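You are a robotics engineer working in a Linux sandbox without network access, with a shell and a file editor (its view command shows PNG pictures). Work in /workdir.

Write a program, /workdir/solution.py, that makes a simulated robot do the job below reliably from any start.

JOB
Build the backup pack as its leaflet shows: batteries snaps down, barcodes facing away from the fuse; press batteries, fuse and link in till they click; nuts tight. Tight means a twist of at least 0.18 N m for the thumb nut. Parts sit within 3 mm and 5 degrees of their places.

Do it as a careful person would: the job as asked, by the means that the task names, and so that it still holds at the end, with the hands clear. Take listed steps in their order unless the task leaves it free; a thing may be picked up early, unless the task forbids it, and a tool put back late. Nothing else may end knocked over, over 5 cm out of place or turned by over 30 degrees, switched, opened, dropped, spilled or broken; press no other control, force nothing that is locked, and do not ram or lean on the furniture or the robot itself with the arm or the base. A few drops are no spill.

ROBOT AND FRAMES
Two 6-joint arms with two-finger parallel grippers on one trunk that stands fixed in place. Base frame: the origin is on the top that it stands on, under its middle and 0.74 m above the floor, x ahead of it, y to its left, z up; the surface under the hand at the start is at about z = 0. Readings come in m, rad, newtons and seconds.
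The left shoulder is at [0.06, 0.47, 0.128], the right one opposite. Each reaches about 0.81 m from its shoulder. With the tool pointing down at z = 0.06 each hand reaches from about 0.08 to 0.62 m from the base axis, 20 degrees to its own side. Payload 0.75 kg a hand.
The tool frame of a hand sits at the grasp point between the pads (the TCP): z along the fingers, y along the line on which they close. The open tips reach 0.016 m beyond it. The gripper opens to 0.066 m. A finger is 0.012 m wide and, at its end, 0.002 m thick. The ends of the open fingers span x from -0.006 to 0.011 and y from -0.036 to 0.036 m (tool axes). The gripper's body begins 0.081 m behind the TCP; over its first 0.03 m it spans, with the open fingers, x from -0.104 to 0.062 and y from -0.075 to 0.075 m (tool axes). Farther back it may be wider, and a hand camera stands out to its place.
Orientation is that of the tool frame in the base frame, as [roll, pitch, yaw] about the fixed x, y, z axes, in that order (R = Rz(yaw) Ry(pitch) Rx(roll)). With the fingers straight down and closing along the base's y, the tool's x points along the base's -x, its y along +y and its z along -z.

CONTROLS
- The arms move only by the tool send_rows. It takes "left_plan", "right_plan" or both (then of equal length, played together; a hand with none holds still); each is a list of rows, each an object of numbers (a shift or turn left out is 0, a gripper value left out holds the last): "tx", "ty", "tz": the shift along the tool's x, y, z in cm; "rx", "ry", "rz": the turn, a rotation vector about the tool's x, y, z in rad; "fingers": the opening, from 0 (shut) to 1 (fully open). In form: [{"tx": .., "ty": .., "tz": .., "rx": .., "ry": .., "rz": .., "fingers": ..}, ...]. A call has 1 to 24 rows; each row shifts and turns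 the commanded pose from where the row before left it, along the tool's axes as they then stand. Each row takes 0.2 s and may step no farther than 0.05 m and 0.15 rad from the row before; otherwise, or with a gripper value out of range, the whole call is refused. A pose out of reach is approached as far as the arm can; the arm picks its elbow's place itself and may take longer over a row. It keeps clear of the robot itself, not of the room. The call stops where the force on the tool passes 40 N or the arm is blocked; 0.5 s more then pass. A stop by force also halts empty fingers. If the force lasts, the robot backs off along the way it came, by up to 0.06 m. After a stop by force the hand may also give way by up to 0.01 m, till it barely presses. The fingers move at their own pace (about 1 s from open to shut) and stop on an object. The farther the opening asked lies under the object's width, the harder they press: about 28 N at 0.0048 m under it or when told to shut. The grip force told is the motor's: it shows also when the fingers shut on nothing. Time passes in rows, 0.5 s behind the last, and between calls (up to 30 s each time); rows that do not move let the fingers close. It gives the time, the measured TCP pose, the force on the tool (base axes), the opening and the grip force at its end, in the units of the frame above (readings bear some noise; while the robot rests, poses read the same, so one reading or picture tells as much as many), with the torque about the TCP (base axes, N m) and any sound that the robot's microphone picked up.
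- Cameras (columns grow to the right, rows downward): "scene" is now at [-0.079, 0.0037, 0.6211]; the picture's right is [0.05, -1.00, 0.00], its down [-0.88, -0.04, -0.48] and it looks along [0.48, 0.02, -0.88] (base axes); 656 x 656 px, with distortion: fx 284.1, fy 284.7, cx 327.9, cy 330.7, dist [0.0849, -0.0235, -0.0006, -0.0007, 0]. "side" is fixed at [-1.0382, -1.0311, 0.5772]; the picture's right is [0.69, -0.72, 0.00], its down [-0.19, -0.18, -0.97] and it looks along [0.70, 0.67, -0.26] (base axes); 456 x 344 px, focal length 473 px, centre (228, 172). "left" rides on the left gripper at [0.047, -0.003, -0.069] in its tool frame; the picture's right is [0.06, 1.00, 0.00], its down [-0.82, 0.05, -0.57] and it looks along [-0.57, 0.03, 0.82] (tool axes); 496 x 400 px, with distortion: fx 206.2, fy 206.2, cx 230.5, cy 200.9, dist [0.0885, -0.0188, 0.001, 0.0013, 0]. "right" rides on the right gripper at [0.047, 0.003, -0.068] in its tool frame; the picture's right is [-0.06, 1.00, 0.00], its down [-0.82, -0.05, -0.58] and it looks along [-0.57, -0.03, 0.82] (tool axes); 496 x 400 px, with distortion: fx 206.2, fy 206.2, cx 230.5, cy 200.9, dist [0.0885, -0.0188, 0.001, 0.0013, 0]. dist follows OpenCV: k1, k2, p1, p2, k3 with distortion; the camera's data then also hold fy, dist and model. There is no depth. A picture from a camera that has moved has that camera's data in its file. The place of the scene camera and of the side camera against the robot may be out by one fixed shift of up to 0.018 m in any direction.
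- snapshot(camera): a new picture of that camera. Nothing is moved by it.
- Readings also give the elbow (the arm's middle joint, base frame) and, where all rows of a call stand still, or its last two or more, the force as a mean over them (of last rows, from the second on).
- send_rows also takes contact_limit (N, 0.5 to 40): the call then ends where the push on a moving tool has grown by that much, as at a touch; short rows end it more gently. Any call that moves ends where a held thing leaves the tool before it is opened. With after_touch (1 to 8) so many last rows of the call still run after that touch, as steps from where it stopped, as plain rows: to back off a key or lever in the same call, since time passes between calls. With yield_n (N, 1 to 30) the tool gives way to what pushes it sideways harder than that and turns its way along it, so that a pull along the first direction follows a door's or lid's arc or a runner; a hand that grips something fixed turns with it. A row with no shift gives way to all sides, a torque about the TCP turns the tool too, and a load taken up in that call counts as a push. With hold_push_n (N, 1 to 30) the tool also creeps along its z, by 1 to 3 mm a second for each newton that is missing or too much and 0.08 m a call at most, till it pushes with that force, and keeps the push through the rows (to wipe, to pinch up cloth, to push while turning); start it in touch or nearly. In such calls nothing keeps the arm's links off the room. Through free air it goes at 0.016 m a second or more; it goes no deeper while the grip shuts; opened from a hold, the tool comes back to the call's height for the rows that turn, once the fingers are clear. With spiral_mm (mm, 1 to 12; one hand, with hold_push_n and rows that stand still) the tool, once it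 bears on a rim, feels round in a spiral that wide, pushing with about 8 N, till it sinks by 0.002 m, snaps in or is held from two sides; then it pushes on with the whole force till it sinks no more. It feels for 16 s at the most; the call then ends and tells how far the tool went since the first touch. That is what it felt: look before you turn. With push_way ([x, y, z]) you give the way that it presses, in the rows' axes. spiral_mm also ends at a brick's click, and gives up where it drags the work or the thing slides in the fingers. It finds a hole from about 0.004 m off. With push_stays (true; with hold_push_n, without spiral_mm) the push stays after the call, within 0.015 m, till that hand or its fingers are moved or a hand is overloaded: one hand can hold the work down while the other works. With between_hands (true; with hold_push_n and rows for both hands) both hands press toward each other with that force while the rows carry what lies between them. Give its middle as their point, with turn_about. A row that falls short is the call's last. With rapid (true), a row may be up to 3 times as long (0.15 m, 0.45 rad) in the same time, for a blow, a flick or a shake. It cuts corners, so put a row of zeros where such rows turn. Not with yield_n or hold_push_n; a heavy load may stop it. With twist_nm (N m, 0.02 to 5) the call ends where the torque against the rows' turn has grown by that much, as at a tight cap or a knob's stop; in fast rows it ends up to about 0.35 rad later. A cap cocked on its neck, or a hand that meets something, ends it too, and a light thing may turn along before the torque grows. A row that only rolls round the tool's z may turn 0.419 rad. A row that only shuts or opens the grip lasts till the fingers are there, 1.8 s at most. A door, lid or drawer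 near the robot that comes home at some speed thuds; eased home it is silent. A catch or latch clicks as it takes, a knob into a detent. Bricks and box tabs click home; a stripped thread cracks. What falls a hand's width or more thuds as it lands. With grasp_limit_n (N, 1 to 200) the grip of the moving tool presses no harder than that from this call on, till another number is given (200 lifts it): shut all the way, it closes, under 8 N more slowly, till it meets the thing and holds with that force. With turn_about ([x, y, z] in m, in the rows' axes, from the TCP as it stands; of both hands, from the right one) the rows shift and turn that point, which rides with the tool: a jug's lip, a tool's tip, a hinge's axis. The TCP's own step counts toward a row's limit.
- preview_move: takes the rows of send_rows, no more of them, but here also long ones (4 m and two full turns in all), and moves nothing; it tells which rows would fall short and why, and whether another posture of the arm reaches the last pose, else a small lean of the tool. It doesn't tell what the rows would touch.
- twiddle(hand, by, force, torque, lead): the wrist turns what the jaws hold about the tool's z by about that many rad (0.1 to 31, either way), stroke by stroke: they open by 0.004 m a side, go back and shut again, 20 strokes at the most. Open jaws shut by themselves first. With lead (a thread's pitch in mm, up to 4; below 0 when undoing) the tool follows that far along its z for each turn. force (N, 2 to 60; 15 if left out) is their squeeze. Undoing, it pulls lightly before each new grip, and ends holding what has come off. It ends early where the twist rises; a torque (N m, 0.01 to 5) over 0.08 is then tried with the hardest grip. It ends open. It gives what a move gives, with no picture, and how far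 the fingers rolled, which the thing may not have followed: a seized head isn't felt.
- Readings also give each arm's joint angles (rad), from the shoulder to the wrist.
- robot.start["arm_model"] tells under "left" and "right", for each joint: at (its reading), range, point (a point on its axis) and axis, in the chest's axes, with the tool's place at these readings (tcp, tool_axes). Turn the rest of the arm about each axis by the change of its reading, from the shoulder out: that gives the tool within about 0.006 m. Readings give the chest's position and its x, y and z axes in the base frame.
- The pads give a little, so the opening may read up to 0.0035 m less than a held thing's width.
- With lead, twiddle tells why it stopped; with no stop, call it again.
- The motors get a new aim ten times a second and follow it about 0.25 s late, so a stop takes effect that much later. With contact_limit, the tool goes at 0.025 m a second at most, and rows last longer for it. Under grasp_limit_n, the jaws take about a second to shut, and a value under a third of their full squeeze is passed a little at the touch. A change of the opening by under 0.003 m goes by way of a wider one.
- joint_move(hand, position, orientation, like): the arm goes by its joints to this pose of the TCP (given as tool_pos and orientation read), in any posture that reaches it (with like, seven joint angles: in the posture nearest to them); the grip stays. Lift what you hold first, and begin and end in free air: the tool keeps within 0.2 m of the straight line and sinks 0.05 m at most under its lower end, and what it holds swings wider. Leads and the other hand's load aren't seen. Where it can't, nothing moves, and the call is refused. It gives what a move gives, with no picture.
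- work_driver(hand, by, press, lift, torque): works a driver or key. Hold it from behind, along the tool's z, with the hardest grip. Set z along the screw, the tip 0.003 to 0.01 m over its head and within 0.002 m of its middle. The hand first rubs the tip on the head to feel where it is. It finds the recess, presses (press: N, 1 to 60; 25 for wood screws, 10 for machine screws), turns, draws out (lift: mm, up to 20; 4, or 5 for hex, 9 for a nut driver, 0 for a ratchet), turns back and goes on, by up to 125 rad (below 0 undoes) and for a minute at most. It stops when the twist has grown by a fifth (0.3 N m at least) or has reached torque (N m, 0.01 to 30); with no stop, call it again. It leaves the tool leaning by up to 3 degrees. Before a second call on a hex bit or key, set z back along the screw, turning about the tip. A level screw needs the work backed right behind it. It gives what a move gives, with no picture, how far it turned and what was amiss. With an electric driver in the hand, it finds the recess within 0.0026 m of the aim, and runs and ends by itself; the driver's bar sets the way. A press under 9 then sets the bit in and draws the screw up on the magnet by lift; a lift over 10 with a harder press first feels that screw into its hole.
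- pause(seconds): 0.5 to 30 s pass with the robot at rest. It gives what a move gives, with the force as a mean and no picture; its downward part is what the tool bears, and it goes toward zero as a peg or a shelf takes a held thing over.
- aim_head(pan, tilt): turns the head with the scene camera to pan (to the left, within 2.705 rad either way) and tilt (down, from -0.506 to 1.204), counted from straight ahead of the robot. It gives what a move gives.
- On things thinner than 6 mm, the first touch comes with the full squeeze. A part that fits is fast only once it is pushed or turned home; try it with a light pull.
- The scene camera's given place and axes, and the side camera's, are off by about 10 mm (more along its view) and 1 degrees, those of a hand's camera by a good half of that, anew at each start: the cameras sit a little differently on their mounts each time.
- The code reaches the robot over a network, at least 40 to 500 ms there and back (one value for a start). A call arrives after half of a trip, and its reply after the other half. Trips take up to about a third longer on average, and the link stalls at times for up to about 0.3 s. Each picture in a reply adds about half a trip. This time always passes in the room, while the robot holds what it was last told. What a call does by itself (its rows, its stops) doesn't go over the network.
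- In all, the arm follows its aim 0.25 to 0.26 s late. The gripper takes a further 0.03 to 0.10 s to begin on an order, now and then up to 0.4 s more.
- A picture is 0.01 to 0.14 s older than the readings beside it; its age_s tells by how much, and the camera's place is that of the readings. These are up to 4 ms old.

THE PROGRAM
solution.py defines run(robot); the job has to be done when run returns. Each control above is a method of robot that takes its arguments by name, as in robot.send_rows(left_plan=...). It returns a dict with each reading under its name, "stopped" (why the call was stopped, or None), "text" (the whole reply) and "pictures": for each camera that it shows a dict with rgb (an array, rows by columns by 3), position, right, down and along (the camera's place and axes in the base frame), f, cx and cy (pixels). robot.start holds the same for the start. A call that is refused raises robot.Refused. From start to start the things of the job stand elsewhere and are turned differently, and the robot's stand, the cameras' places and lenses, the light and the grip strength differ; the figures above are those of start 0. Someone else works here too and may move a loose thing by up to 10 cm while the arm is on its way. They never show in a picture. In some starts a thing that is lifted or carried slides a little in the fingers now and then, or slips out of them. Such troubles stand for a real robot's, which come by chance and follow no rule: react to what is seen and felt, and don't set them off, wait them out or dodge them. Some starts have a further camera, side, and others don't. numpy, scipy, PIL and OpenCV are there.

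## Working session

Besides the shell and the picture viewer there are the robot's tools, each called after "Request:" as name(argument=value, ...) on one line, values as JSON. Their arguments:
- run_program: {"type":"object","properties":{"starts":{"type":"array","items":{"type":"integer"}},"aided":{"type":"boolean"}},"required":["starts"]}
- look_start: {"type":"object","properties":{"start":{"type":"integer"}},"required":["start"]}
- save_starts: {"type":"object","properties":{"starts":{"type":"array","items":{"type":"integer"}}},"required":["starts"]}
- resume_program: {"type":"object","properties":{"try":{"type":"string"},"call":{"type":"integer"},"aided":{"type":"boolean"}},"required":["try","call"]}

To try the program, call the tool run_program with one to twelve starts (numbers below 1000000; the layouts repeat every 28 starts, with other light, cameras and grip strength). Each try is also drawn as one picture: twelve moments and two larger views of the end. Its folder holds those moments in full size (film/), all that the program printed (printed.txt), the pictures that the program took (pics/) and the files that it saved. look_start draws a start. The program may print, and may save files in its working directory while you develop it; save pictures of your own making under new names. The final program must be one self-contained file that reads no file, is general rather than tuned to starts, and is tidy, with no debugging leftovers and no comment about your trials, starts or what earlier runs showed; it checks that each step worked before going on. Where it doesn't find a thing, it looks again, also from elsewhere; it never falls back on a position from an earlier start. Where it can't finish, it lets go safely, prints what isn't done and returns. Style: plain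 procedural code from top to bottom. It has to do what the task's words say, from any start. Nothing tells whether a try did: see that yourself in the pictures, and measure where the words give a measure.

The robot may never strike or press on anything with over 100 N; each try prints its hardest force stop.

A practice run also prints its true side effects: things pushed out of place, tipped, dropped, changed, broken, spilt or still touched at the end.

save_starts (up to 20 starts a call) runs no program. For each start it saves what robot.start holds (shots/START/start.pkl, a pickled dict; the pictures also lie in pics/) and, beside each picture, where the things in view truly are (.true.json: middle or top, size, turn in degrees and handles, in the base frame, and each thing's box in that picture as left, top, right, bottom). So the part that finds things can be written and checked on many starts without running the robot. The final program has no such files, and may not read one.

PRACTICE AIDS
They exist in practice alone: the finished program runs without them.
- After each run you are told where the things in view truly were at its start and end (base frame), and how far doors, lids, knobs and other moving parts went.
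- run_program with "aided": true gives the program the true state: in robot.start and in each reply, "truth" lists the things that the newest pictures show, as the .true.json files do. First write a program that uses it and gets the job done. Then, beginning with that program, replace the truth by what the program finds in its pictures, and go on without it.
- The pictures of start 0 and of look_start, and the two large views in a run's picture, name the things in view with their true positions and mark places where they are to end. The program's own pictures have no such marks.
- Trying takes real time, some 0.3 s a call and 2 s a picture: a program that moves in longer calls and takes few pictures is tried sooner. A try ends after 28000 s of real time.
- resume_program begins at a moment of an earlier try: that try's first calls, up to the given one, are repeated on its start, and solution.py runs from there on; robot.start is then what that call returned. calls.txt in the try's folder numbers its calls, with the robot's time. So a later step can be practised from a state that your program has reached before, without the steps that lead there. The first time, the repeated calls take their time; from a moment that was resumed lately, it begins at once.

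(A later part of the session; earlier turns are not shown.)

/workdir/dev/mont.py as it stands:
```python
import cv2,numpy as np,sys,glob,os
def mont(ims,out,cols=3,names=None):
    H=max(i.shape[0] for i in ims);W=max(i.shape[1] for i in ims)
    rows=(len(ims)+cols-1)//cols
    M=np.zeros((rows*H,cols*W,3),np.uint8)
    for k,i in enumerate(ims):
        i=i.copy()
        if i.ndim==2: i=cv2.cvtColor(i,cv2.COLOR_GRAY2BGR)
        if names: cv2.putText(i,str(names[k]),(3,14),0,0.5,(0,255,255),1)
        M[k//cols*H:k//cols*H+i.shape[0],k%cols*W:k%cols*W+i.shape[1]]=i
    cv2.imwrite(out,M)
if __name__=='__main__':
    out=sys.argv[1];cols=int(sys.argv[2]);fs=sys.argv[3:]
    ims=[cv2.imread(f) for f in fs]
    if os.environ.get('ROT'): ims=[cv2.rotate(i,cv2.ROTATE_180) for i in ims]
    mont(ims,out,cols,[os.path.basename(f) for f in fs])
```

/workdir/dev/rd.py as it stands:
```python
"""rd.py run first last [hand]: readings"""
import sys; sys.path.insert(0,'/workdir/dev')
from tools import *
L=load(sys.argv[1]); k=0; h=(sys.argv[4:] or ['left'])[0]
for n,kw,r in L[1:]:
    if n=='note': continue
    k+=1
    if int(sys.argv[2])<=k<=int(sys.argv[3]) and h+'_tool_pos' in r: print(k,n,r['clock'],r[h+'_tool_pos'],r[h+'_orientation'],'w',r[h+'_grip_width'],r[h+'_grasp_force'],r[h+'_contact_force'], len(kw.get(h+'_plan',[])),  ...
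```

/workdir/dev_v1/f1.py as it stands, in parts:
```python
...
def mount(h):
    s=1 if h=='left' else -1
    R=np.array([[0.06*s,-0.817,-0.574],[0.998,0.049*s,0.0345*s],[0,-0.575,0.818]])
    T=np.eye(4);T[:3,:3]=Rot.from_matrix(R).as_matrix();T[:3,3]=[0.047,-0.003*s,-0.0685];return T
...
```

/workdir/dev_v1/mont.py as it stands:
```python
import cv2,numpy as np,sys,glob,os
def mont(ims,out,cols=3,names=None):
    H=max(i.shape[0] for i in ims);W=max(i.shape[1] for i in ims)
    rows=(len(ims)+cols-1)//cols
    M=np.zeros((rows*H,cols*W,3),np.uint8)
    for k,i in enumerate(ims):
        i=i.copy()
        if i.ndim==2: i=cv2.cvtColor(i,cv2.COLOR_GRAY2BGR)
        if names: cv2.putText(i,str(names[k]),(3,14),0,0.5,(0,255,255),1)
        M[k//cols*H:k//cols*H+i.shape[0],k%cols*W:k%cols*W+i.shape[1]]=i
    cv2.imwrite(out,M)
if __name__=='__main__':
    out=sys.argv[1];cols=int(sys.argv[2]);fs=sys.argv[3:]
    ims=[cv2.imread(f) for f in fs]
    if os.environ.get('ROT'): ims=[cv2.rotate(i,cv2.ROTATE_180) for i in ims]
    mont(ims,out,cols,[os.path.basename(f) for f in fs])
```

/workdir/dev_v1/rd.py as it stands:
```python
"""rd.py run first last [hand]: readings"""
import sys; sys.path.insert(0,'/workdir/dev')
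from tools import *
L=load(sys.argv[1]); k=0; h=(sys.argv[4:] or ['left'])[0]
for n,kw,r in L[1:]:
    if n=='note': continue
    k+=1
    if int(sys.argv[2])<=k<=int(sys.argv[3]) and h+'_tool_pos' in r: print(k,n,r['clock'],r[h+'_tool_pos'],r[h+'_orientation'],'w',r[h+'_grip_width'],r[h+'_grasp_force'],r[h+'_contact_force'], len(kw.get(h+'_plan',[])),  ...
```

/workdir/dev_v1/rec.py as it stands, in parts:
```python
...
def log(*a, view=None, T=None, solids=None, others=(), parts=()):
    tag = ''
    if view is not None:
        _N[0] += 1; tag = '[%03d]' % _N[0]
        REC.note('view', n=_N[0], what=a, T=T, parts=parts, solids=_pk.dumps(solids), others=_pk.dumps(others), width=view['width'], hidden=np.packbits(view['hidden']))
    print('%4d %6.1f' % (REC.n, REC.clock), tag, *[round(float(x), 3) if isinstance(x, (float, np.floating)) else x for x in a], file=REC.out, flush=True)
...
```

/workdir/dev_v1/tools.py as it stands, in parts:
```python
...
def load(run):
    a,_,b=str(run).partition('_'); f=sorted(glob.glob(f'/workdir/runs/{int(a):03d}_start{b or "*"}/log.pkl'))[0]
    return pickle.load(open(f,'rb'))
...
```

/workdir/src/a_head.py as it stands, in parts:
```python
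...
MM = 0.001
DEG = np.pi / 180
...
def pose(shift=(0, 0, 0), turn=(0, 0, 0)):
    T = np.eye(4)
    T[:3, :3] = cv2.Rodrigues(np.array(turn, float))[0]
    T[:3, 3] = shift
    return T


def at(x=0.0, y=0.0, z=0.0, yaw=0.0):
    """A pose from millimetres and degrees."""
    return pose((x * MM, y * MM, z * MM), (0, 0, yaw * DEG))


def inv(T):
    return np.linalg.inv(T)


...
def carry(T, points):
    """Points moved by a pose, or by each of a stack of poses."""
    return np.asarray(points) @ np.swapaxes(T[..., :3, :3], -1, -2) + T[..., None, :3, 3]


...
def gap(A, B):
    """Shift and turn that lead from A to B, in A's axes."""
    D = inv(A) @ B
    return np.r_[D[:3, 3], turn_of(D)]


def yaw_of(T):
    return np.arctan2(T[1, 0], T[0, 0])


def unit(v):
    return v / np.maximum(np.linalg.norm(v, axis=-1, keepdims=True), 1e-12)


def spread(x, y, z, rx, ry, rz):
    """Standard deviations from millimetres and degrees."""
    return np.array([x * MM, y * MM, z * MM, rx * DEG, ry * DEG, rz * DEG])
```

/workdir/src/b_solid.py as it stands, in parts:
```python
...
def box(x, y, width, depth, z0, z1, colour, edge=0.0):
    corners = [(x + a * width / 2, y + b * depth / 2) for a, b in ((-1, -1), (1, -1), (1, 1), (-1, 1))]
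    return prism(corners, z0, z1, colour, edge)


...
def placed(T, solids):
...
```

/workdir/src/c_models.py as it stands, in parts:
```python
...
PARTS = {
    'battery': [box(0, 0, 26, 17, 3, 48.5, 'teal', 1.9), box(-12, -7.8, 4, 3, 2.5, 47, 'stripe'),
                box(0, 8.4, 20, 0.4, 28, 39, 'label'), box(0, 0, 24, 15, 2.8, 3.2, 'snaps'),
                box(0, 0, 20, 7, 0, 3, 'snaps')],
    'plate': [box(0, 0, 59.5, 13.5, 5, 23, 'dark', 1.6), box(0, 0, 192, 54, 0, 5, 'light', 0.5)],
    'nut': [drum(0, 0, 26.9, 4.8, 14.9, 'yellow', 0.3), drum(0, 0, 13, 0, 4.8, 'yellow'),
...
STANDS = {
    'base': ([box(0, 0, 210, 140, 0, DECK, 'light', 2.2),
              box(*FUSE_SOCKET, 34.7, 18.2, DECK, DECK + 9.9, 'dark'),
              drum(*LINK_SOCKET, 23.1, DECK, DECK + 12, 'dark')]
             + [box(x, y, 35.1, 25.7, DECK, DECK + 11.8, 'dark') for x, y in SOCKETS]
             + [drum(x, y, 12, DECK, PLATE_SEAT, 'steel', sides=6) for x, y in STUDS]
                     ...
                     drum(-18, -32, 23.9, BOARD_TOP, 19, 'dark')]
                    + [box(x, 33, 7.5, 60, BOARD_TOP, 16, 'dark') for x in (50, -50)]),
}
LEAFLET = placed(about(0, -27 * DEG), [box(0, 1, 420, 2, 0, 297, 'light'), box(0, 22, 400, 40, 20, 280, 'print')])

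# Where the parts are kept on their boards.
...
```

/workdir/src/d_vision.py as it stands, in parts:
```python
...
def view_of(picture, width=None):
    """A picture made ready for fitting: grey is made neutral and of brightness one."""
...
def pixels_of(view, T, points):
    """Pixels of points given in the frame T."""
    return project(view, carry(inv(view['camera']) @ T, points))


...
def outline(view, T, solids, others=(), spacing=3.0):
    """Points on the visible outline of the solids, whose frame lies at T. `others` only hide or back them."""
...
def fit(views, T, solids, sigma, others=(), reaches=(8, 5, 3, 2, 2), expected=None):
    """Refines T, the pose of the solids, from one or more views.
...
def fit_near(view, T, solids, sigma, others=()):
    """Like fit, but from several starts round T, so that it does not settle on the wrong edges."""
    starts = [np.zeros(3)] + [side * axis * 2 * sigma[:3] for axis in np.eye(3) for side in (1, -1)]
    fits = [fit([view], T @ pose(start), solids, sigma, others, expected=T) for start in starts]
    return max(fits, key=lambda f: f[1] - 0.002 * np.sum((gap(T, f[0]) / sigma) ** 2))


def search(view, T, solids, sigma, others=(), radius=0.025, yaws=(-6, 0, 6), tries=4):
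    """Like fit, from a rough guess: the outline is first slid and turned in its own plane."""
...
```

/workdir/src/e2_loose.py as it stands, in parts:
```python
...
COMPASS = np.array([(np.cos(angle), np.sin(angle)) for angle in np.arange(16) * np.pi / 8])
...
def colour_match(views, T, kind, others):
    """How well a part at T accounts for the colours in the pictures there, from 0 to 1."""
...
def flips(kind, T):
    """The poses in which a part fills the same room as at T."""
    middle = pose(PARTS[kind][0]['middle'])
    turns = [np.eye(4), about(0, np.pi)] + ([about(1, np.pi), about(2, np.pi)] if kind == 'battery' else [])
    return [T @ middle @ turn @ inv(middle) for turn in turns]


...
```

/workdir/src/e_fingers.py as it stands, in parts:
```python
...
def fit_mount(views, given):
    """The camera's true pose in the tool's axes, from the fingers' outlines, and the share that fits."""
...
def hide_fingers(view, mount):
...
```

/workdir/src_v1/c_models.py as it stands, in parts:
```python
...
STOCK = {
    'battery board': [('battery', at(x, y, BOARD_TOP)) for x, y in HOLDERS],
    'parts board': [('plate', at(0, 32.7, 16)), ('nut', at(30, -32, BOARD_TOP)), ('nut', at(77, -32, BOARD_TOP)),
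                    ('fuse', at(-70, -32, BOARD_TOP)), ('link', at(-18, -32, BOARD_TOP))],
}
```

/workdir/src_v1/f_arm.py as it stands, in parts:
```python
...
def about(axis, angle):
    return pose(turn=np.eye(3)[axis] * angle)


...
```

```bash
cd /workdir; for r in 020_start1 020_start2 020_start12; do echo == $r; grep -E "held|TROUBLE|SURVEY|END|gripped|>" runs/$r/log.txt | cut -c1-260 | tail -22; done
```

```text
== 020_start1
  21   30.6  gripped 25.1 [ 0.7  -0.59  0.03 -0.14  0.07 -0.14] [-1.   0.2  4.7]
  25   40.0 [008] held battery 0.897 57 [ 0.06  0.04 -0.12  0.01 -1.42 -0.1 ]
  27   42.3 [010] held battery 0.929 59 [ 0.12  0.04 -0.27  0.02 -0.28 -0.04]
  30   48.6   > send_rows None ['heard: snap']
  31   48.6 [012] held battery 0.685 43 [ 0.08 -0.02 -0.32  0.04  0.57 -0.04]
  40   66.6  gripped 25.2 [ 0.81  0.35 -0.    0.06  0.09  0.14] [ 0.8 -0.7  5.4]
  43   71.6 [016] held battery 0.965 42 [-0.02  0.12  0.22 -0.04 -0.93  0.07]
  45   73.9 [018] held battery 0.946 41 [ 0.05 -0.04  0.1   0.04 -0.43 -0.03]
  48   80.2   > send_rows None ['heard: snap']
  49   80.2 [020] held battery 0.696 30 [-0.01  0.03  0.01 -0.05 -0.13 -0.  ]
  57   94.4  gripped 25.0 [ 1.12 -0.3   0.86 -0.21  0.21 -0.03] [1.4 0.1 4. ]
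  59  100.2   > send_rows stopped in row 17 (left hand): the held thing left the tool; the commanded pose is now the measured one ['stopped in row 17 (left hand): the held thing left the tool; the commanded pose is now the measured one']
  59  100.2  TROUBLE the left hand can't get to the base
  59  100.2  SURVEY left 0.0 [('backup battery', [0.286, 0.172, 0.009], 178.0, 90)]
  71  120.5  END [('backup battery', [0.286, 0.172, 0.009], 178.0, 90)]
== 020_start2
  19   28.2  gripped 25.2 [ 0.33 -0.12  0.01  0.04  0.16  0.33] [ 0.4 -0.3  2.3]
  23   37.0 [007] held battery 0.834 60 [-0.59  0.16 -0.13 -0.12 -0.75 -0.05]
  25   39.4 [009] held battery 0.831 60 [ 0.09  0.01 -0.12 -0.   -0.31 -0.05]
  28   45.3   > send_rows None ['heard: snap']
  29   45.3 [011] held battery 0.618 44 [-0.04 -0.13 -0.26  0.12  0.14 -0.09]
  38   62.6  gripped 24.8 [0.83 0.12 0.92 0.02 0.2  0.17] [ 0.9 -0.7  3.3]
  41   67.1 [015] held battery 0.946 48 [-0.24  0.16  0.18 -0.07 -0.82  0.11]
  43   69.2 [017] held battery 0.919 46 [-0.02 -0.04  0.08  0.04 -0.6  -0.01]
  48   77.6   > send_rows None ['heard: snap']
  49   77.6 [019] held battery 0.698 35 [ 0.07 -0.04 -0.    0.07  0.3  -0.02]
  57   91.2  gripped 25.2 [ 0.42 -0.38 -0.23  0.04  0.25 -0.01] [0.3 0.3 3.9]
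  60   97.1 [023] held battery 0.858 48 [ 0.64  0.51  7.25 -0.13 -1.5   0.08]
  63  103.6   > send_rows None ['heard: snap']
  64  103.6 [025] held battery 0.72 40 [ 0.1   0.05  0.15 -0.06 -0.25  0.04]
  74  119.2  gripped 25.1 [-0.77  0.29  0.83 -0.09 -0.02  0.02] [ 0.3 -0.3  3.4]
  76  124.6  TROUBLE the battery has slipped out of the fingers
  76  124.6  SURVEY left 0.007 [('backup battery', [0.157, 0.005, 0.042], 14.0, 111)]
  78  125.9   > send_rows stopped in row 1 (left hand): the held thing left the tool; the commanded pose is now the measured one ['stopped in row 1 (left hand): the held thing left the tool; the commanded pose is now the measured one']
  88  143.5  END [('backup battery', [0.157, 0.006, 0.042], 5.0, 111)]
== 020_start12
 115  219.5 [042] held battery 0.616 27 [ 0.03  0.06  0.1  -0.06 -0.25  0.01]
 125  235.3  gripped 15.8 [ 0.87  0.08  0.09  0.3  -0.    0.05] [ 1.  -0.6  3.3]
 129  244.9 [048] held battery 0.989 38 [ 1.3   0.22 10.11 -0.08  2.57  0.1 ]
 131  247.1 [050] held battery 0.73 28 [-0.01  0.   -0.01 -0.05  0.11  0.07]
 133  249.2 [052] held battery 0.746 28 [-0.04  0.01 -0.03 -0.04  0.02  0.06]
 136  258.0   > send_rows stopped in row 3 (left hand): it sank and bears again, or is held from two sides; the commanded pose is now the measured one ['the left tool went since the first touch: [0.0012, -0.0029, -0.0074]', 'stopped in row 3 (left hand): it sa
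 141  264.3 [054] held battery 0.846 32 [-0.6   0.03 -0.42 -0.01 -1.29  0.02]
 147  274.5   > send_rows None ['heard: snap']
 148  274.5 [056] held battery 0.263 9 [-0.29 -0.02 -0.22  0.01 -0.56  0.02]
 159  294.9  gripped 59.6 [-0.33  0.69  0.24  0.04  0.05 -0.04] [-1.5  1.6  6.4]
 162  300.1 [062] held plate 0.82 244 [-1.36  0.24  1.55 -0.51 -1.22  0.31]
 164  302.5 [064] held plate 0.836 251 [-0.24  0.17  0.44 -0.22  0.48 -0.04]
 178  324.7  gripped 25.8 [ 0.82 -0.82  1.06 -0.15  0.03 -0.04] [-1.6  1.2  6.7]
 181  330.9 [072] held nut 0.648 27 [ 0.01  0.04  0.4  -0.02 -0.31 -0.  ]
 183  333.9 [074] held nut 0.667 27 [-0.07  0.03  0.16 -0.03 -0.38 -0.01]
 185  336.9 [076] held nut 0.689 28 [-0.07 -0.03  0.07 -0.02 -0.39 -0.01]
 195  355.9  gripped 25.8 [ 1.29 -0.15  1.    0.04  0.08  0.27] [-0.4 -1.   6. ]
 198  361.9 [080] held nut 0.804 28 [-1.34 -0.18  2.47  0.03 -0.33  0.04]
 207  377.7   > send_rows None ['heard: thud']
 208  380.7  TROUBLE the nut is not between the fingers
 208  380.7  SURVEY right 0.0 []
 221  410.6  END []
```

```bash
cd /workdir; python3 dev/rd.py 20_12 1 400 left | cut -c1-190 | tail -42 | head -30; cat runs/020_start12/printed.txt | tail -5
```

```text
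167 send_rows 308.6 [0.25, 0.3214, 0.1685] [-3.121, -0.023, -3.079] w 0.0252 0.0 [0.7, 0.2, -0.3] 0  
168 send_rows 309.8 [0.2502, 0.3214, 0.1687] [-3.121, -0.023, -3.079] w 0.0252 0.0 [0.4, -0.3, -0.1] 0  
169 send_rows 311.0 [0.2502, 0.3214, 0.1688] [-3.121, -0.023, -3.079] w 0.0252 0.1 [0.9, 0.2, -0.5] 0  
170 send_rows 312.6 [0.2502, 0.3214, 0.1688] [-3.121, -0.023, -3.079] w 0.0252 0.1 [0.0, -0.4, -0.4] 0  
172 send_rows 318.0 [0.2502, 0.3215, 0.1688] [-3.121, -0.023, -3.079] w 0.0252 0.1 [0.0, -0.9, -0.2] 0  
174 send_rows 320.1 [0.2502, 0.3216, 0.1689] [-3.121, -0.021, -3.079] w 0.0252 0.1 [0.8, -0.4, 0.1] 0  
176 send_rows 322.1 [0.2502, 0.3216, 0.1689] [-3.121, -0.021, -3.079] w 0.0252 0.1 [-0.3, 0.6, -0.9] 0  
177 send_rows 323.5 [0.2502, 0.3216, 0.1689] [-3.121, -0.021, -3.079] w 0.0252 0.1 [0.1, -0.4, -0.8] 0  
178 send_rows 324.7 [0.2502, 0.3216, 0.1689] [-3.121, -0.021, -3.079] w 0.0252 0.1 [0.4, 0.9, -0.4] 0  
179 send_rows 326.3 [0.2502, 0.3216, 0.1689] [-3.121, -0.021, -3.079] w 0.0252 0.1 [0.6, -0.4, -0.1] 0  
180 send_rows 330.9 [0.2502, 0.3217, 0.169] [-3.121, -0.021, -3.079] w 0.0252 0.1 [-0.4, -0.5, 0.4] 0  
182 send_rows 333.9 [0.2502, 0.3217, 0.169] [-3.121, -0.021, -3.079] w 0.0252 0.0 [0.7, -0.6, -0.5] 0  
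184 send_rows 336.9 [0.2502, 0.3217, 0.1691] [-3.121, -0.021, -3.079] w 0.0252 0.0 [1.0, -0.5, -0.1] 0  
186 send_rows 340.5 [0.2502, 0.3217, 0.1691] [-3.121, -0.021, -3.079] w 0.0252 0.0 [0.6, -0.6, -0.9] 0  
187 send_rows 342.5 [0.2502, 0.3218, 0.1691] [-3.121, -0.021, -3.079] w 0.0252 0.1 [-0.6, -0.5, 0.4] 0  
188 send_rows 343.7 [0.2502, 0.3218, 0.1691] [-3.121, -0.021, -3.079] w 0.0252 0.0 [0.0, -0.4, 0.6] 0  
189 send_rows 344.8 [0.2502, 0.3218, 0.1691] [-3.121, -0.021, -3.079] w 0.0252 0.0 [0.5, 0.0, 0.5] 0  
190 send_rows 346.4 [0.2502, 0.3218, 0.1691] [-3.119, -0.021, -3.079] w 0.0252 0.1 [-0.1, 0.1, 0.3] 0  
191 send_rows 351.3 [0.2502, 0.3218, 0.1692] [-3.119, -0.021, -3.079] w 0.0252 0.2 [-0.3, -0.3, 0.1] 0  
193 send_rows 353.3 [0.2502, 0.3218, 0.1692] [-3.119, -0.021, -3.079] w 0.0252 0.0 [-0.2, -0.6, 0.4] 0  
194 send_rows 354.7 [0.2502, 0.3218, 0.1692] [-3.119, -0.021, -3.079] w 0.0252 0.1 [0.0, 0.3, -0.3] 0  
195 send_rows 355.9 [0.2502, 0.3218, 0.1692] [-3.119, -0.021, -3.079] w 0.0252 0.1 [0.4, -0.8, 1.0] 0  
196 send_rows 357.5 [0.2502, 0.3218, 0.1692] [-3.119, -0.021, -3.079] w 0.0252 0.2 [-0.3, -0.3, -0.3] 0  
197 send_rows 361.9 [0.2499, 0.3219, 0.169] [-3.119, -0.021, -3.079] w 0.0252 0.0 [0.3, 0.1, 0.1] 0  
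199 send_rows 364.9 [0.2499, 0.3219, 0.169] [-3.119, -0.021, -3.079] w 0.0252 0.0 [1.0, -0.3, -0.2] 0  
200 send_rows 366.1 [0.2499, 0.3219, 0.169] [-3.119, -0.021, -3.079] w 0.0252 0.0 [-0.1, -0.7, 0.0] 0  
201 send_rows 367.9 [0.2499, 0.3219, 0.169] [-3.119, -0.021, -3.079] w 0.0252 0.0 [-0.9, -0.2, -0.6] 0  
202 send_rows 368.9 [0.2499, 0.3219, 0.169] [-3.119, -0.021, -3.079] w 0.0252 0.1 [-0.4, 0.3, -0.2] 0  
203 send_rows 370.4 [0.2499, 0.3219, 0.169] [-3.119, -0.021, -3.077] w 0.0252 0.1 [-0.2, -0.4, -0.2] 0  
204 send_rows 371.9 [0.2499, 0.3219, 0.169] [-3.119, -0.021, -3.077] w 0.0252 0.1 [0.9, 0.6, 0.3] 0  
TROUBLE 208 the nut is not between the fingers
```

```bash
cd /workdir; git init -q . 2>/dev/null; mv src/e2_loose.py src/f_loose.py; rm src/f_arm.py src/g_look.py src/h_handle.py src/i_job.py
cat > src/g_arm.py <<'E'


# ---------------------------------------------------------------- the arms' reach

UPPER_ARM = np.array([0.05955, 0.3])
FOREARM = 0.3
WRIST_TO_TOOL = 0.1997
EASY_REACH = 0.594
JOINT_RANGES = np.array([(-2.6, 2.6), (-1.8, 1.2), (0.05, 3.09), (-2.6, 2.6), (0.3, 2.18), (-2.95, 2.95)])
FULL_OPENING = 0.066
SIDE = {'right': 1, 'left': -1}
# Upright cylinders round the robot's own body that its hands keep out of: x, y, radius and height.
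BODY = [(0.065, 0.47, 0.112, 0.09), (0.065, 0.47, 0.05, 0.135), (0.065, -0.47, 0.112, 0.09),
        (0.065, -0.47, 0.05, 0.135), (-0.025, 0, 0.079, 0.055), (-0.025, 0, 0.03, 1.0)]
# Sections of a finger in the tool's axes (mm): z, its back and front in x, and its thickness.
FINGER_SECTIONS = [(16, -2.6, 8.4, 2), (10, -5, 10, 4.5), (3, -7.5, 11.5, 7.5), (-5, -10, 13, 10.5),
                   (-13, -13, 15, 14), (-22, -16, 17, 18), (-35, -20, 28, 23), (-52, -26, 20, 25)]
FINGER_POINTS = np.array([(x, y, z) for z, back, front, thick in FINGER_SECTIONS
                          for x in (back, (back + front) / 2, front) for y in (0, thick)]) * MM
# The rail, the bracket, the camera and the wrist.
PALM_POINTS = np.array([(x, y, z) for x in (-35, 35) for y in (-75, -38, 0, 38, 75) for z in (-81, -111)]
                       + [(x, y, z) for x in (-104, -70) for y in (-22, 22) for z in (-81, -111)]
                       + [(x, y, -57) for x in (45, 60) for y in (-10, 10)]
                       + [(x, y, z) for x, y in 45 * COMPASS[::2] for z in (-150, -200)]) * MM
# The tool's axes in a thing's frame: fingers down, closing along x, the camera on the robot's side.
DOWN = np.array([[0, -1, 0, 0], [-1, 0, 0, 0], [0, 0, -1, 0], [0, 0, 0, 1.0]])
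FINGERTIPS = at(3, 0, 16)
PADS = at(3, 0, 8)


def hand_at(x, y, z, yaw=0.0, lean=0.0):
    """The tool's pose with the fingertips at a place (mm); it leans away from its camera's side."""
    return at(x, y, z, yaw) @ DOWN @ about(1, lean * DEG) @ inv(FINGERTIPS)


def hand_points(T, opening):
    """Points on the hand's surface, for a tool pose or a stack of them."""
    finger = FINGER_POINTS + np.multiply.outer(opening, [[0, 0.5, 0]])
    return np.concatenate([carry(T, finger), carry(T, finger * [1, -1, 1]), carry(T, PALM_POINTS)], -2)


def shoulder(hand):
    return np.array([0.06, -0.47 * SIDE[hand], 0.128])


def forward(hand, q):
    side = SIDE[hand]
    return (pose(shoulder(hand)) @ about(2, side * q[0]) @ about(1, q[1])
            @ pose((UPPER_ARM[0], 0, UPPER_ARM[1])) @ about(1, q[2] - np.pi / 2) @ pose((FOREARM, 0, 0))
            @ about(0, side * q[3]) @ about(1, q[4]) @ pose((WRIST_TO_TOOL, 0, 0))
            @ about(0, side * q[5]) @ about(1, np.pi / 2))


def wrist_of(hand, T):
    """The way from the shoulder to the wrist."""
    return T[..., :3, 3] - WRIST_TO_TOOL * T[..., :3, 2] - shoulder(hand)


def inverse(hand, T):
    """Joint angles for a tool pose or a stack of them; an arm that can't reach comes out stretched."""
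    side = SIDE[hand]
    x, y, z = wrist_of(hand, T).T
    upper, kink = np.linalg.norm(UPPER_ARM), np.arctan2(*UPPER_ARM)
    bend = np.arccos(np.clip((x * x + y * y + z * z - upper ** 2 - FOREARM ** 2) / (2 * upper * FOREARM), -1, 1))
    lean = np.arctan2(np.hypot(x, y), z) - np.arctan2(FOREARM * np.sin(bend), upper + FOREARM * np.cos(bend))
    swing = np.arctan2(y, x)
    forearm = Rotation.from_euler('ZY', np.stack([swing, lean + bend - np.pi / 2], -1)).inv().as_matrix()
    M = forearm @ T[..., :3, :3] @ about(1, -np.pi / 2)[:3, :3]
    return np.stack([side * swing, lean - kink, bend + kink, side * np.arctan2(M[..., 1, 0], -M[..., 2, 0]),
                     np.arccos(np.clip(M[..., 0, 0], -1, 1)), side * np.arctan2(M[..., 0, 1], M[..., 0, 2])], -1)


def leeway(hand, T):
    """How far (m) each of a stack of poses is from the end of the arm's reach and from the robot's body."""
    q = inverse(hand, T)
    points = hand_points(T, FULL_OPENING)
    margins = [EASY_REACH - np.linalg.norm(wrist_of(hand, T), axis=1),
               0.15 * np.minimum(q - JOINT_RANGES[:, 0], JOINT_RANGES[:, 1] - q).min(1)]
    for x, y, radius, height in BODY:
        aside = np.hypot(points[..., 0] - x, points[..., 1] - y) - radius
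        margins.append(np.maximum(aside, points[..., 2] - height).min(1) - 0.002)
    return np.min(margins, 0)


# ---------------------------------------------------------------- moving the arms

# How far each joint gives under a torque (rad per N m).
GIVE = np.array([0, 1 / 300, 1 / 800, 0, 0, 0])


class Trouble(Exception):
    """A step that could not be done."""


def new_arm(robot, hand):
    arm = dict(robot=robot, hand=hand, learned=np.zeros((6, 2)), doubt=np.tile(np.eye(2) * 0.002 ** 2, (6, 1, 1)),
               fix=dict(shift=np.zeros(3), skew=np.eye(3)), fixes=[], held=None, heard='', parked=False)
    take_reading(arm, robot.start)
    lose_aim(arm)
    return arm


def take_reading(arm, reply):
    hand = arm['hand']
    arm['read'] = pose(reply[hand + '_tool_pos'])
    arm['read'][:3, :3] = Rotation.from_euler('xyz', reply[hand + '_orientation']).as_matrix()
    arm['joints'] = inverse(hand, arm['read'])
    arm['posture'] = list(reply[hand + '_joint angles'])
    arm['width'] = reply[hand + '_grip_width']
    arm['heard'] += str(reply.get('heard') or '')
    log_reply(arm, reply)


def as_true(fix, read):
    """Where the tool truly is at a reading. A fix holds the error that the hand's camera found."""
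    T = read.copy()
    T[..., :3, 3] += fix['shift']
    T[..., :3, :3] = fix['skew'] @ read[..., :3, :3]
    return T


def as_read(fix, T):
    return as_true(dict(shift=-fix['shift'], skew=fix['skew'].T), T)


def tool(arm):
    return as_true(arm['fix'], arm['read'])


def bands(arm, q):
    """Each joint's sag under the arm's weight, and half the width of its dead band (rad)."""
    droop = 0.052 * np.hypot(*wrist_of(arm['hand'], forward(arm['hand'], q))[:2]) - 0.0045
    sag = np.array([0, droop, 0.0085, 0, 0.0005, 0])
    slack = np.array([0.005, 0.0035 + 0.38 * abs(droop), 0.0075, 0.0015, 0.001, 0.0045])
    return sag + arm['learned'][:, 0], np.maximum(slack + arm['learned'][:, 1], 0)


def learn_bands(arm, before, way):
    """Refines each joint's sag and dead band from where it came to rest (a small Kalman filter)."""
    sag, slack = bands(arm, arm['joints'])
    surprise = arm['joints'] - inverse(arm['hand'], arm['aim']) - sag + way * slack
    moved = arm['joints'] - before
    for j in range(6):
        arm['doubt'][j] += np.eye(2) * (0.0003 ** 2 + (0.003 * np.linalg.norm(moved[:3])) ** 2)
        if moved[j] * way[j] > 0.002:
            H = np.array([1, -way[j]])
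            gain = arm['doubt'][j] @ H / (H @ arm['doubt'][j] @ H + 0.0022 ** 2)
            arm['learned'][j] += gain * np.clip(surprise[j], -0.006, 0.006)
            arm['doubt'][j] -= np.outer(gain, H @ arm['doubt'][j])


def lose_aim(arm):
    """After a call that set the arm's aim by itself, takes it to be where the arm rests."""
    arm['aim'] = forward(arm['hand'], arm['joints'] - bands(arm, arm['joints'])[0])
    arm['aim known'] = False


def check_hold(arm):
    part = arm['held']
    if part and abs(arm['width'] - part['width']) > 0.003:
        arm['held'] = None
        part.update(on=None, near=tool(arm)[:3, 3])
        raise Trouble(f"the {part['kind']} has slipped out of the fingers")


def regain_aim(arm):
    """In free air, gives the arm an aim that is known exactly."""
    lose_aim(arm)
    try:
        take_reading(arm, arm['robot'].joint_move(
            hand=arm['hand'], position=arm['aim'][:3, 3].tolist(), like=arm['posture'],
            orientation=Rotation.from_matrix(arm['aim'][:3, :3]).as_euler('xyz').tolist()))
    except arm['robot'].Refused:
        return
    arm['aim known'] = True
    check_hold(arm)


def send(arm, rows, **options):
    """Plays rows. Returns whether all of them ran."""
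    for first in range(0, len(rows), 24):
        reply = arm['robot'].send_rows(**{arm['hand'] + '_plan': rows[first:first + 24]}, **options)
        take_reading(arm, reply)
        cut_short = reply['stopped'] or 'short by' in reply['text'] or 'out of reach' in reply['text']
        if cut_short:
            lose_aim(arm)
        check_hold(arm)
        if cut_short:
            return False
    return True


def rows_through(arm, aims):
    """Rows that lead the arm's aim through these poses."""
    rows = []
    for aim in aims:
        while True:
            step = gap(arm['aim'], aim)
            size = max(np.linalg.norm(step[:3]) / 0.048, np.linalg.norm(step[3:]) / 0.145, 1.0)
            step /= size
            rows.append(dict(zip(('tx', 'ty', 'tz', 'rx', 'ry', 'rz'), (step * [100, 100, 100, 1, 1, 1]).tolist())))
            arm['aim'] = arm['aim'] @ pose(step[:3], step[3:])
            if size == 1.0:
                break
    return rows


def line_through(arm, goals, stride):
    """Readings along straight lines through true poses, about `stride` apart. The wrist rolls the way it can."""
    hand, start, line = arm['hand'], arm['read'], []
    for goal in as_read(arm['fix'], np.array(goals)):
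        roll = SIDE[hand] * inverse(hand, np.array([start, goal]))[:, 5]
        A, B = start @ about(2, -roll[0]), goal @ about(2, -roll[1])
        way = gap(A, B)
        turn = np.linalg.norm(way[3:] + [0, 0, roll[1] - roll[0]])
        count = int(max(np.linalg.norm(way[:3]) / stride, turn / 0.125)) + 1
        line += [A @ pose(t * way[:3], t * way[3:]) @ about(2, roll[0] + t * (roll[1] - roll[0]))
                 for t in np.arange(1, count + 1) / count]
        start = goal
    return np.array(line)


def move(arm, *goals, stride=0.03, opening=None, push=None):
    """Moves the tool through true poses, leading each joint by its dead band. Returns whether it got there.

    With push (N) the tool is expected to meet something, and ends bearing down with that force.
    """
    hand = arm['hand']
    before = last = arm['joints']
    way = np.zeros(6)
    aims = []
    for q in inverse(hand, line_through(arm, goals, stride)):
        turning = np.abs(q - last) > 0.0008
        way = np.where(turning, np.sign(q - last), way)
        last = np.where(turning, q, last)
        sag, slack = bands(arm, q)
        aims.append(q - sag + way * slack)
    if push:
        lever = np.array([forward(hand, q)[2, 3] - forward(hand, q + nudge)[2, 3] for nudge in np.eye(6) * 1e-4]) / 1e-4
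        count = int(push / 4) + 1
        aims += [aims[-1] + GIVE * lever * push * (k + 1) / count for k in range(count)]
    rows = rows_through(arm, [forward(hand, q) for q in aims + aims[-1:]])
    if opening is not None:
        rows[0]['fingers'] = min(opening / FULL_OPENING, 1.0)
    arm['parked'] = False
    done = send(arm, rows)
    if done and push is None and arm['aim known']:
        learn_bands(arm, before, way)
    return done


def grip(arm, opening, **options):
    send(arm, [dict(fingers=min(opening / FULL_OPENING, 1.0))], **options)


def roll_to(arm, angle, step, **options):
    """Rolls the tool round its own axis, to an angle of the wrist. Returns whether it got there."""
    turn = angle - SIDE[arm['hand']] * inverse(arm['hand'], arm['aim'])[5]
    count = int(abs(turn) / step) + 1
    arm['aim'] = arm['aim'] @ about(2, turn)
    return send(arm, [dict(rz=turn / count)] * count, **options)


def rest_at(arm, T):
    """Aims the tool so that it bears on nothing when it is on the axis of T."""
    hand = arm['hand']
    q = inverse(hand, as_read(arm['fix'], T))
    q -= bands(arm, q)[0]
    q[5] = inverse(hand, arm['aim'])[5]
    send(arm, rows_through(arm, [forward(hand, q)]))


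def settle(arm, goal, within, stride=0.012):
    """Brings the tool to a pose, to within that much sideways if it can."""
    for _ in range(4):
        move(arm, goal, stride=stride)
        aside, miss = np.linalg.norm((tool(arm) - goal)[:2, 3]), gap(goal, tool(arm))
        log('settle', miss / spread(1, 1, 1, 1, 1, 1))
        if aside < within and abs(miss[5]) < 0.45 * DEG * within / MM:
            return
    if aside > within + 0.002 or np.linalg.norm(miss[3:]) > 3 * DEG:
        raise Trouble(f"the {arm['hand']} hand can't get to its place")
E
cat > src/h_look.py <<'E'


# ---------------------------------------------------------------- what the cameras tell

def place_of(world, part):
    return world[part['on']] @ part['at']


def solids_of(world, stand, but=None):
    """A stand with the parts that are on it, in its own frame."""
    return STANDS[stand] + [solid for part in world['parts'] if part['on'] == stand and part is not but
                            for solid in placed(part['at'], PARTS[part['kind']])]


def surroundings(world, but=None):
    return [solid for stand in STANDS for solid in placed(world[stand], solids_of(world, stand, but))]


def scene_view(robot):
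    return view_of(robot.snapshot(camera='scene')['pictures']['scene'])


def find_stand(view, world, stand, around, radius):
    """A stand's pose from the scene camera, or None."""
    T, share, _ = search(view, around, solids_of(world, stand), spread(30, 30, 15, 0.7, 0.7, 10),
                         radius=radius, yaws=range(-42, 43, 7), tries=6)
    log('stand', stand, share, T[:3, 3] / MM, yaw_of(T) / DEG, view=view, T=T, solids=solids_of(world, stand))
    if share < 0.35:
        return None
    eye = view['camera'][:3, 3]
    return pose((eye + (T[:3, 3] - eye) * eye[2] / (eye[2] - T[2, 3])) * [1, 1, 0], (0, 0, yaw_of(T)))


def calibrate(arm):
    """Finds how the hand's camera sits on its mount."""
    views = []
    for opening in (0.025, FULL_OPENING, 0.035, 0.055, 0.015, 0.045):
        grip(arm, opening)
        views.append(view_of(arm['robot'].snapshot(camera=arm['hand'])['pictures'][arm['hand']], arm['width']))
        if len(views) % 2 == 0:
            arm['mount'], share = fit_mount(views[-2:], inv(arm['read']) @ views[-1]['camera'])
            log('calibrate', share)
            if share > 0.7:
                return
    raise Trouble(f"the {arm['hand']} camera does not show its fingers")


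def align(arm, view):
    """Sets a hand's picture where the hand is now known to be."""
    view['camera'] = tool(arm) @ arm['mount']
    part = arm['held']
    if part:
        view['held'] = [dict(solid, colour='held') for solid in placed(tool(arm) @ part['at'], PARTS[part['kind']])]


def hand_view(arm):
    view = view_of(arm['robot'].snapshot(camera=arm['hand'])['pictures'][arm['hand']], arm['width'])
    hide_fingers(view, arm['mount'])
    align(arm, view)
    return view


def nearest_fix(arm, stand, T):
    """The fix that was taken in the pose most like T, and how unlike that was (m)."""
    ranked = [(np.linalg.norm((fix['tool'] - T)[:3, 3]) + 0.1 * np.linalg.norm(gap(fix['tool'], T)[3:])
               + 0.4 * (fix['stand'] != stand) + 0.0005 * age, fix) for age, fix in enumerate(arm['fixes'][::-1])]
    return min(ranked, key=lambda r: r[0], default=(1.0, arm['fix']))[::-1]


def sight_stand(arm, view, world, stand):
    """Puts the arm's reading right from its picture of a stand. Returns whether the stand was seen."""
    pivot = world[stand].copy()
    pivot[:3, 3] = tool(arm)[:3, 3]
    solids = placed(inv(pivot) @ world[stand], solids_of(world, stand))
    unlike = nearest_fix(arm, stand, tool(arm))[1]
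    T, share, count = pivot, 0.0, 0
    if unlike < 0.4:
        T, share, count = fit_near(view, pivot, solids, spread(2, 2, 1.2, 0.7, 0.7, 0.7) * max(1, unlike / 0.12))
    if share < 0.68:
        found = search(view, pivot, solids, spread(15, 15, 8, 3, 3, 4), radius=0.04)
        if found[1] > share + 0.05 and found[2] > count:
            T, share, count = found
    log('sight', stand, share, count, gap(pivot, T) / spread(1, 1, 1, 1, 1, 1), 'unlike', unlike, view=view, T=T, solids=solids)
    if share < 0.45 or count < 45 or np.linalg.norm(gap(pivot, T)[3:5]) > 10 * DEG:
        return False
    shift = gap(pivot, T)
    if unlike < 0.4 and (np.linalg.norm(shift[:2]) > 0.015 or abs(shift[5]) > 5 * DEG):
        moved = pivot @ pose((shift[0], shift[1], 0), (0, 0, shift[5]))
        world[stand] = moved @ inv(pivot) @ world[stand]
        pivot = moved
    true = pivot @ inv(T) @ tool(arm)
    arm['fix'] = dict(stand=stand, tool=true, shift=(true - arm['read'])[:3, 3],
                      skew=true[:3, :3] @ arm['read'][:3, :3].T)
    arm['fixes'].append(arm['fix'])
    align(arm, view)
    return True


def sight_part(view, world, part, sigma):
    """Refines the pose of a part that is not held from a hand's picture. Returns whether it was seen."""
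    kind, others = part['kind'], surroundings(world, part)
    middle = pose(carry(place_of(world, part), [PARTS[kind][0]['middle']])[0])
    solids = placed(inv(middle) @ place_of(world, part), PARTS[kind])
    T, share, count = fit_near(view, middle, solids, sigma, others)
    seen = T @ inv(middle) @ place_of(world, part)
    match = colour_match([view], seen, kind, others) if kind != 'plate' else share
    log('part', kind, share, count, match, gap(middle, T) / spread(1, 1, 1, 1, 1, 1), view=view, T=T, solids=solids, others=others)
    if share < 0.35 or count < 10 or match < 0.45:
        return False
    part['at'] = inv(world[part['on']]) @ seen
    return True


def sight_held(arm, view):
    """Finds how the part sits between the pads, where it may have slid. Returns whether it was seen."""
    part, pads = arm['held'], tool(arm) @ PADS
    solids = placed(inv(PADS) @ part['at'], PARTS[part['kind']])
    bare = [dict(view, held=[])]
    T, share, count = fit(bare, pads, solids, spread(1, 0.4, 0.3, 0.5, 2, 0.7))
    if share < 0.6 or np.linalg.norm(gap(pads, T)[:3]) > 0.001:
        sag = unit(-pads[2, :3] * [1, 0, 1])
        for way in [np.array([0, 0, 1])] + [sag] * (abs(sag[0]) > 0.1):
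            for slide in (0, 3, 6, 9, 12, 16):
                for tip in (0, 8, -8):
                    start = pads @ pose(way * slide * MM, (0, tip * DEG, 0))
                    found = fit(bare, start, solids, spread(0.5, 0.4, 2, 0.5, 3, 0.7))
                    astray = np.linalg.norm(np.cross(gap(pads, found[0])[:3], way))
                    if found[1] - 30 * astray > share + 0.02 and found[2] > 0.6 * count:
                        T, share, count = found[0], found[1] - 30 * astray, found[2]
    log('held', part['kind'], share, count, gap(pads, T) / spread(1, 1, 1, 1, 1, 1), view=bare[0], T=T, solids=solids)
    if share < 0.4:
        return False
    part['at'] = inv(tool(arm)) @ T @ inv(PADS) @ part['at']
    align(arm, view)
    return True


def barcode_evidence(views, T, others):
    """How much better a battery at T fits its colours in the pictures than one turned half round."""
    matches = [colour_match(views, flipped, 'battery', others) for flipped in flips('battery', T)]
    log('barcode', np.array(matches))
    return matches[0] - matches[3]
E
python3 - <<'E'
import re
p='/workdir/src/c_models.py'; s=open(p).read()
s=s.replace("""for x in (50, -50)]),
}
LEAFLET = placed(about(0, -27 * DEG), [box(0, 1, 420, 2, 0, 297, 'light'), box(0, 22, 400, 40, 20, 280, 'print')])
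""","""for x in (50, -50)]),
    'leaflet': placed(about(0, -27 * DEG), [box(0, 1, 420, 2, 0, 297, 'light'), box(0, 0, 410, 1, 8, 290, 'print')]),
}
""")
open(p,'w').write(s)
E
python3 - <<'E'
import sys; sys.path.insert(0,'/workdir/dev')
from tools import *
for r in ['20_7','20_1','20_2','21_0']:
    L=load(r); print(r,[(i,kw) for i,(n,kw,_) in enumerate(L) if n=='snapshot' and kw['camera']=='scene'])
E
```

```text
20_7 [(297, {'camera': 'scene'})]
20_1 [(98, {'camera': 'scene'})]
20_2 [(124, {'camera': 'scene'})]
21_0 [(98, {'camera': 'scene'})]
```

```bash
cd /workdir; cat > dev/tools.py <<'E'
import pickle,numpy as np,cv2,glob,sys,json,time,os
sys.path.insert(0,'/workdir/dev')
from mont import mont
np.set_printoptions(precision=2,suppress=True,linewidth=200)
def load(run):
    a,_,b=str(run).partition('_'); f=sorted(glob.glob(f'/workdir/runs/{int(a):03d}_start{b or "*"}/log.pkl'))[0]
    return pickle.load(open(f,'rb'))
def unpack(p):
    p=dict(p); p['rgb']=cv2.imdecode(p.pop('png'),1); return p
def src(names='abcdefghijklmn'):
    return '\n'.join(open(f).read() for n in names for f in sorted(glob.glob(f'/workdir/src/{n}_*.py')))
exec(compile(src(),'/workdir/tmp/all.py','exec')); open('/workdir/tmp/all.py','w').write(src())
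VERBOSE=[False]
def log(*a,**k):
    if VERBOSE[0]: print(*[round(float(x),3) if isinstance(x,(float,np.floating)) else x for x in a])
def log_reply(*a): pass
def checkpoint(*a): pass
def draw(view,items,s=2,gam=0.7,rot=None,crop=None):
    """items: (T, solids, others, colour)"""
    i=np.clip(view['rgb'][:,:,::-1]*0.5,0,1)**gam*255
    i=cv2.resize(i.astype(np.uint8),None,fx=s,fy=s,interpolation=cv2.INTER_CUBIC)
    for T,so,ot,c in items:
        m=outline(view,T,so,ot)
        if len(m['points'])==0: continue
        for u,v in (pixels_of(view,T,m['points'])+0.5)*s-0.5: cv2.circle(i,(int(round(u*8)),int(round(v*8))),6,c,-1,cv2.LINE_AA,3)
    if crop is not None: i=i[int(crop[1]*s):int(crop[3]*s),int(crop[0]*s):int(crop[2]*s)]
    return cv2.rotate(i,cv2.ROTATE_180) if (view['width'] is not None if rot is None else rot) else i
def noted(run):
    L=load(run); out={}; pic=None; pics={}
    for n,kw,r in L[1:]:
        if n=='snapshot': pic=list(r['pictures'].values())[0]; pics[len(pics)+1]=pic; truth=r.get('truth')
        if n=='note' and kw['kind']=='view': out[kw['n']]=(pics[kw['shot']] if kw.get('shot') else pic,kw,truth)
    return out
def un(x): return pickle.loads(x) if isinstance(x,bytes) else x
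def view_n(N,n):
    pic,kw,_=N[n]; v=view_of(unpack(pic),kw['width']); v['hidden']=np.unpackbits(kw['hidden'])[:v['hidden'].size].reshape(v['hidden'].shape)
    if 'camera' in kw: v['camera']=kw['camera']; v['held']=un(kw['held'])
    return v,kw['T'],un(kw['solids']),un(kw['others'])
def fresh_world():
    return dict(parts=[dict(kind=kind, on=stand, at=T) for stand in STOCK for kind, T in STOCK[stand]])
NAMES={'base':'backup pack base','battery board':'battery board','parts board':'clamp board','leaflet':'backup pack leaflet'}
E
cat > dev/ov.py <<'E'
"""ov.py run n1+n2 ... : overlays into tmp/m.png"""
from tools import *
N=noted(sys.argv[1]); ims=[]; s=float(os.environ.get('S',1.0)); crop=eval(os.environ.get('CROP','None'))
for a in sys.argv[2:]:
    items=[]
    for n,c in zip(a.split('+'),[(0,255,0),(255,0,255),(0,255,255),(255,255,0)]):
        v,T,so,ot=view_n(N,int(n))
        if T is not None and not os.environ.get('RAW'): items.append((T,so,ot,c))
    ims.append(draw(v,items,s=s,crop=crop))
mont(ims,'/workdir/tmp/m.png',int(os.environ.get('C',min(len(ims),2 if len(ims)==4 else 3))),sys.argv[2:])
E
cat > dev/s2.py <<'E'
from tools import *
import tools
ROUGH={'base': (0.16, 0.0), 'battery board': (0.16, 0.28), 'parts board': (0.16, -0.24),'leaflet':(0.29,0.05)}
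_search=search; S=[]
def search(*a,**k):
    r=_search(*a,**k); S.append(r[1]); return r
tools.search=search
for s in range(28):
    st=pickle.load(open(f'/workdir/shots/{s}/start.pkl','rb')); tr={t['name']:t for t in json.load(open(f'/workdir/shots/{s}/pics/000_scene.true.json'))['things']}
    world = fresh_world()
    view=view_of(st['pictures']['scene']); o=[]; t0=time.time()
    for stand,(x,y) in ROUGH.items():
        if len(sys.argv)>1 and stand not in sys.argv: continue
        T=find_stand(view,world,stand,pose((x,y,0),(0,0,-90*DEG)),0.13); t=tr.get(NAMES[stand])
        if T is not None and stand=='leaflet': T=T@at(0,96.5)
        o.append('%.2f'%S[-1]+(' None' if T is None else ' ?' if t is None else ' %4.0f %4.0f %4.1f'%(*((T[:2,3]-t['centre'][:2])*1000),yaw_of(T)/DEG-t['yaw'])))
    print(s,' | '.join(o),'%.1fs'%(time.time()-t0))
E
cd dev; python3 s2.py
```

```text
0 0.87    2   12  0.2 | 0.95 ? | 0.95    4    6  0.4 | 0.60   10   12  0.5 2.3s
1 0.88  -16    9  0.4 | 0.96 ? | 0.91  -10   13  0.6 | 0.68   -5   12  1.8 1.5s
2 0.88   -0    6 -0.2 | 0.97 ? | 0.94    1   11 -0.4 | 0.58    2    4 -1.0 1.8s
3 0.87    5   -6 -0.2 | 0.97    5  -12  0.0 | 0.95    7   -2 -0.3 | 0.62    9   -6  0.8 1.7s
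4 0.88   -0    9  0.3 | 0.95   -1    2 -0.1 | 0.95    2   16  0.8 | 0.52    1    5  0.9 2.4s
5 0.88   -6   17  1.2 | 0.95  -11   19  0.9 | 0.95 ? | 0.56   -3   22  1.7 1.9s
6 0.86   -2   -0  0.6 | 0.93   -7   -3  1.0 | 0.92    4    2  1.0 | 0.61    2    4  0.9 2.6s
7 0.85  -11   -1 -0.2 | 0.93  -10   -4 -0.4 | 0.88  -10    1 -0.1 | 0.57   -7    3 -0.4 2.1s
8 0.86   -9   -3 -0.1 | 0.88 ? | 0.89   -8    3 -0.5 | 0.51   -5   -5 -1.8 2.4s
9 0.87   13   10  0.8 | 0.95   10   10  0.8 | 0.95   18    7  0.4 | 0.59    0   11  1.2 1.7s
10 0.85   -6   -9  0.1 | 0.89 ? | 0.90   -4   -3  0.4 | 0.50    4  -11 -0.7 1.6s
11 0.87    8   10 -0.3 | 0.88   10    6 -0.0 | 0.93 ? | 0.61 ? 2.4s
12 0.88    2   12  0.8 | 0.94   -1    9  0.2 | 0.91 ? | 0.77 ? 1.4s
13 0.88  -11   -8 -1.0 | 0.94   -8  -10 -0.7 | 0.95 ? | 0.60   -6   -6 -0.6 2.0s
14 0.88  -26    6 -0.1 | 0.94 ? | 0.92  -27   11 -0.8 | 0.57  -17    5 -1.2 1.4s
15 0.87   -4    7 -0.6 | 0.83    0    2 -0.9 | 0.84 ? | 0.74 ? 1.7s
16 0.86    1   -8  0.2 | 0.95 ? | 0.95    1   -2 -0.1 | 0.55    4   -8  0.1 2.6s
17 0.88  -11    5  0.5 | 0.96  -14    1  0.3 | 0.92   -7    6  0.7 | 0.52   -1    6  1.2 1.9s
18 0.87   -2  -10 -0.1 | 0.95   -2   -6 -0.5 | 0.91 ? | 0.63 ? 2.6s
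19 0.87   -9   -9  0.8 | 0.92  -13   -4  0.9 | 0.91   -6  -13  0.6 | 0.58  -22   -6 -0.7 1.9s
20 0.88   -8    4  0.2 | 0.96   -9   -4  0.1 | 0.91 ? | 0.78 ? 1.7s
21 0.87    3    5  0.2 | 0.95    6   -3 -0.3 | 0.93    3   12 -0.2 | 0.60    7    4 -1.0 2.1s
22 0.88   -7   13 -0.4 | 0.96   -5   17 -0.2 | 0.92   -7    9 -0.2 | 0.52   -2   12 -0.4 2.3s
23 0.87  -10    1 -0.9 | 0.89 ? | 0.91  -12   -4 -0.3 | 0.58   -3   -3 -0.1 2.3s
24 0.87    2   19  0.1 | 0.94    0   12  0.5 | 0.85    5   27  0.2 | 0.44  -56    1 -3.7 1.8s
25 0.87   -1  -14 -0.3 | 0.86    2  -20 -1.3 | 0.92   -3  -14 -0.7 | 0.68 ? 2.0s
26 0.87    7  -12 -0.1 | 0.91    7  -23 -0.5 | 0.90 ? | 0.59 ? 2.5s
27 0.87   -8   -5  0.7 | 0.86  -10   -8  1.0 | 0.91   -3   -4  0.4 | 0.55  -32    1  3.7 1.9s
```

```bash
cd /workdir/dev; grep -E "part (fuse|link)|held (fuse|link)" ../runs/020_start26/log.txt | cut -c1-100; python3 - <<'E'
from tools import *
N=noted('20_26'); import re
L=[l for l in open('/workdir/runs/020_start26/log.txt') if re.search('part (fuse|link)',l)]
ns=[int(re.search(r'\[(\d+)\]',l).group(1)) for l in L]
ims=[]
for n in (ns[0],ns[-1]):
    v=view_n(N,n)[0]; ims.append(draw(v,[],s=2.2,crop=(120,60,380,300)))
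N=noted('21_0')
for n in (7,15):
    v=view_n(N,n)[0]; ims.append(draw(v,[],s=2.2,crop=(120,60,380,300)))
mont(ims,'/workdir/tmp/m.png',2,['a','b','c','d'])
E
```

```text
Traceback (most recent call last):
  File "<stdin>", line 6, in <module>
IndexError: list index out of range
```

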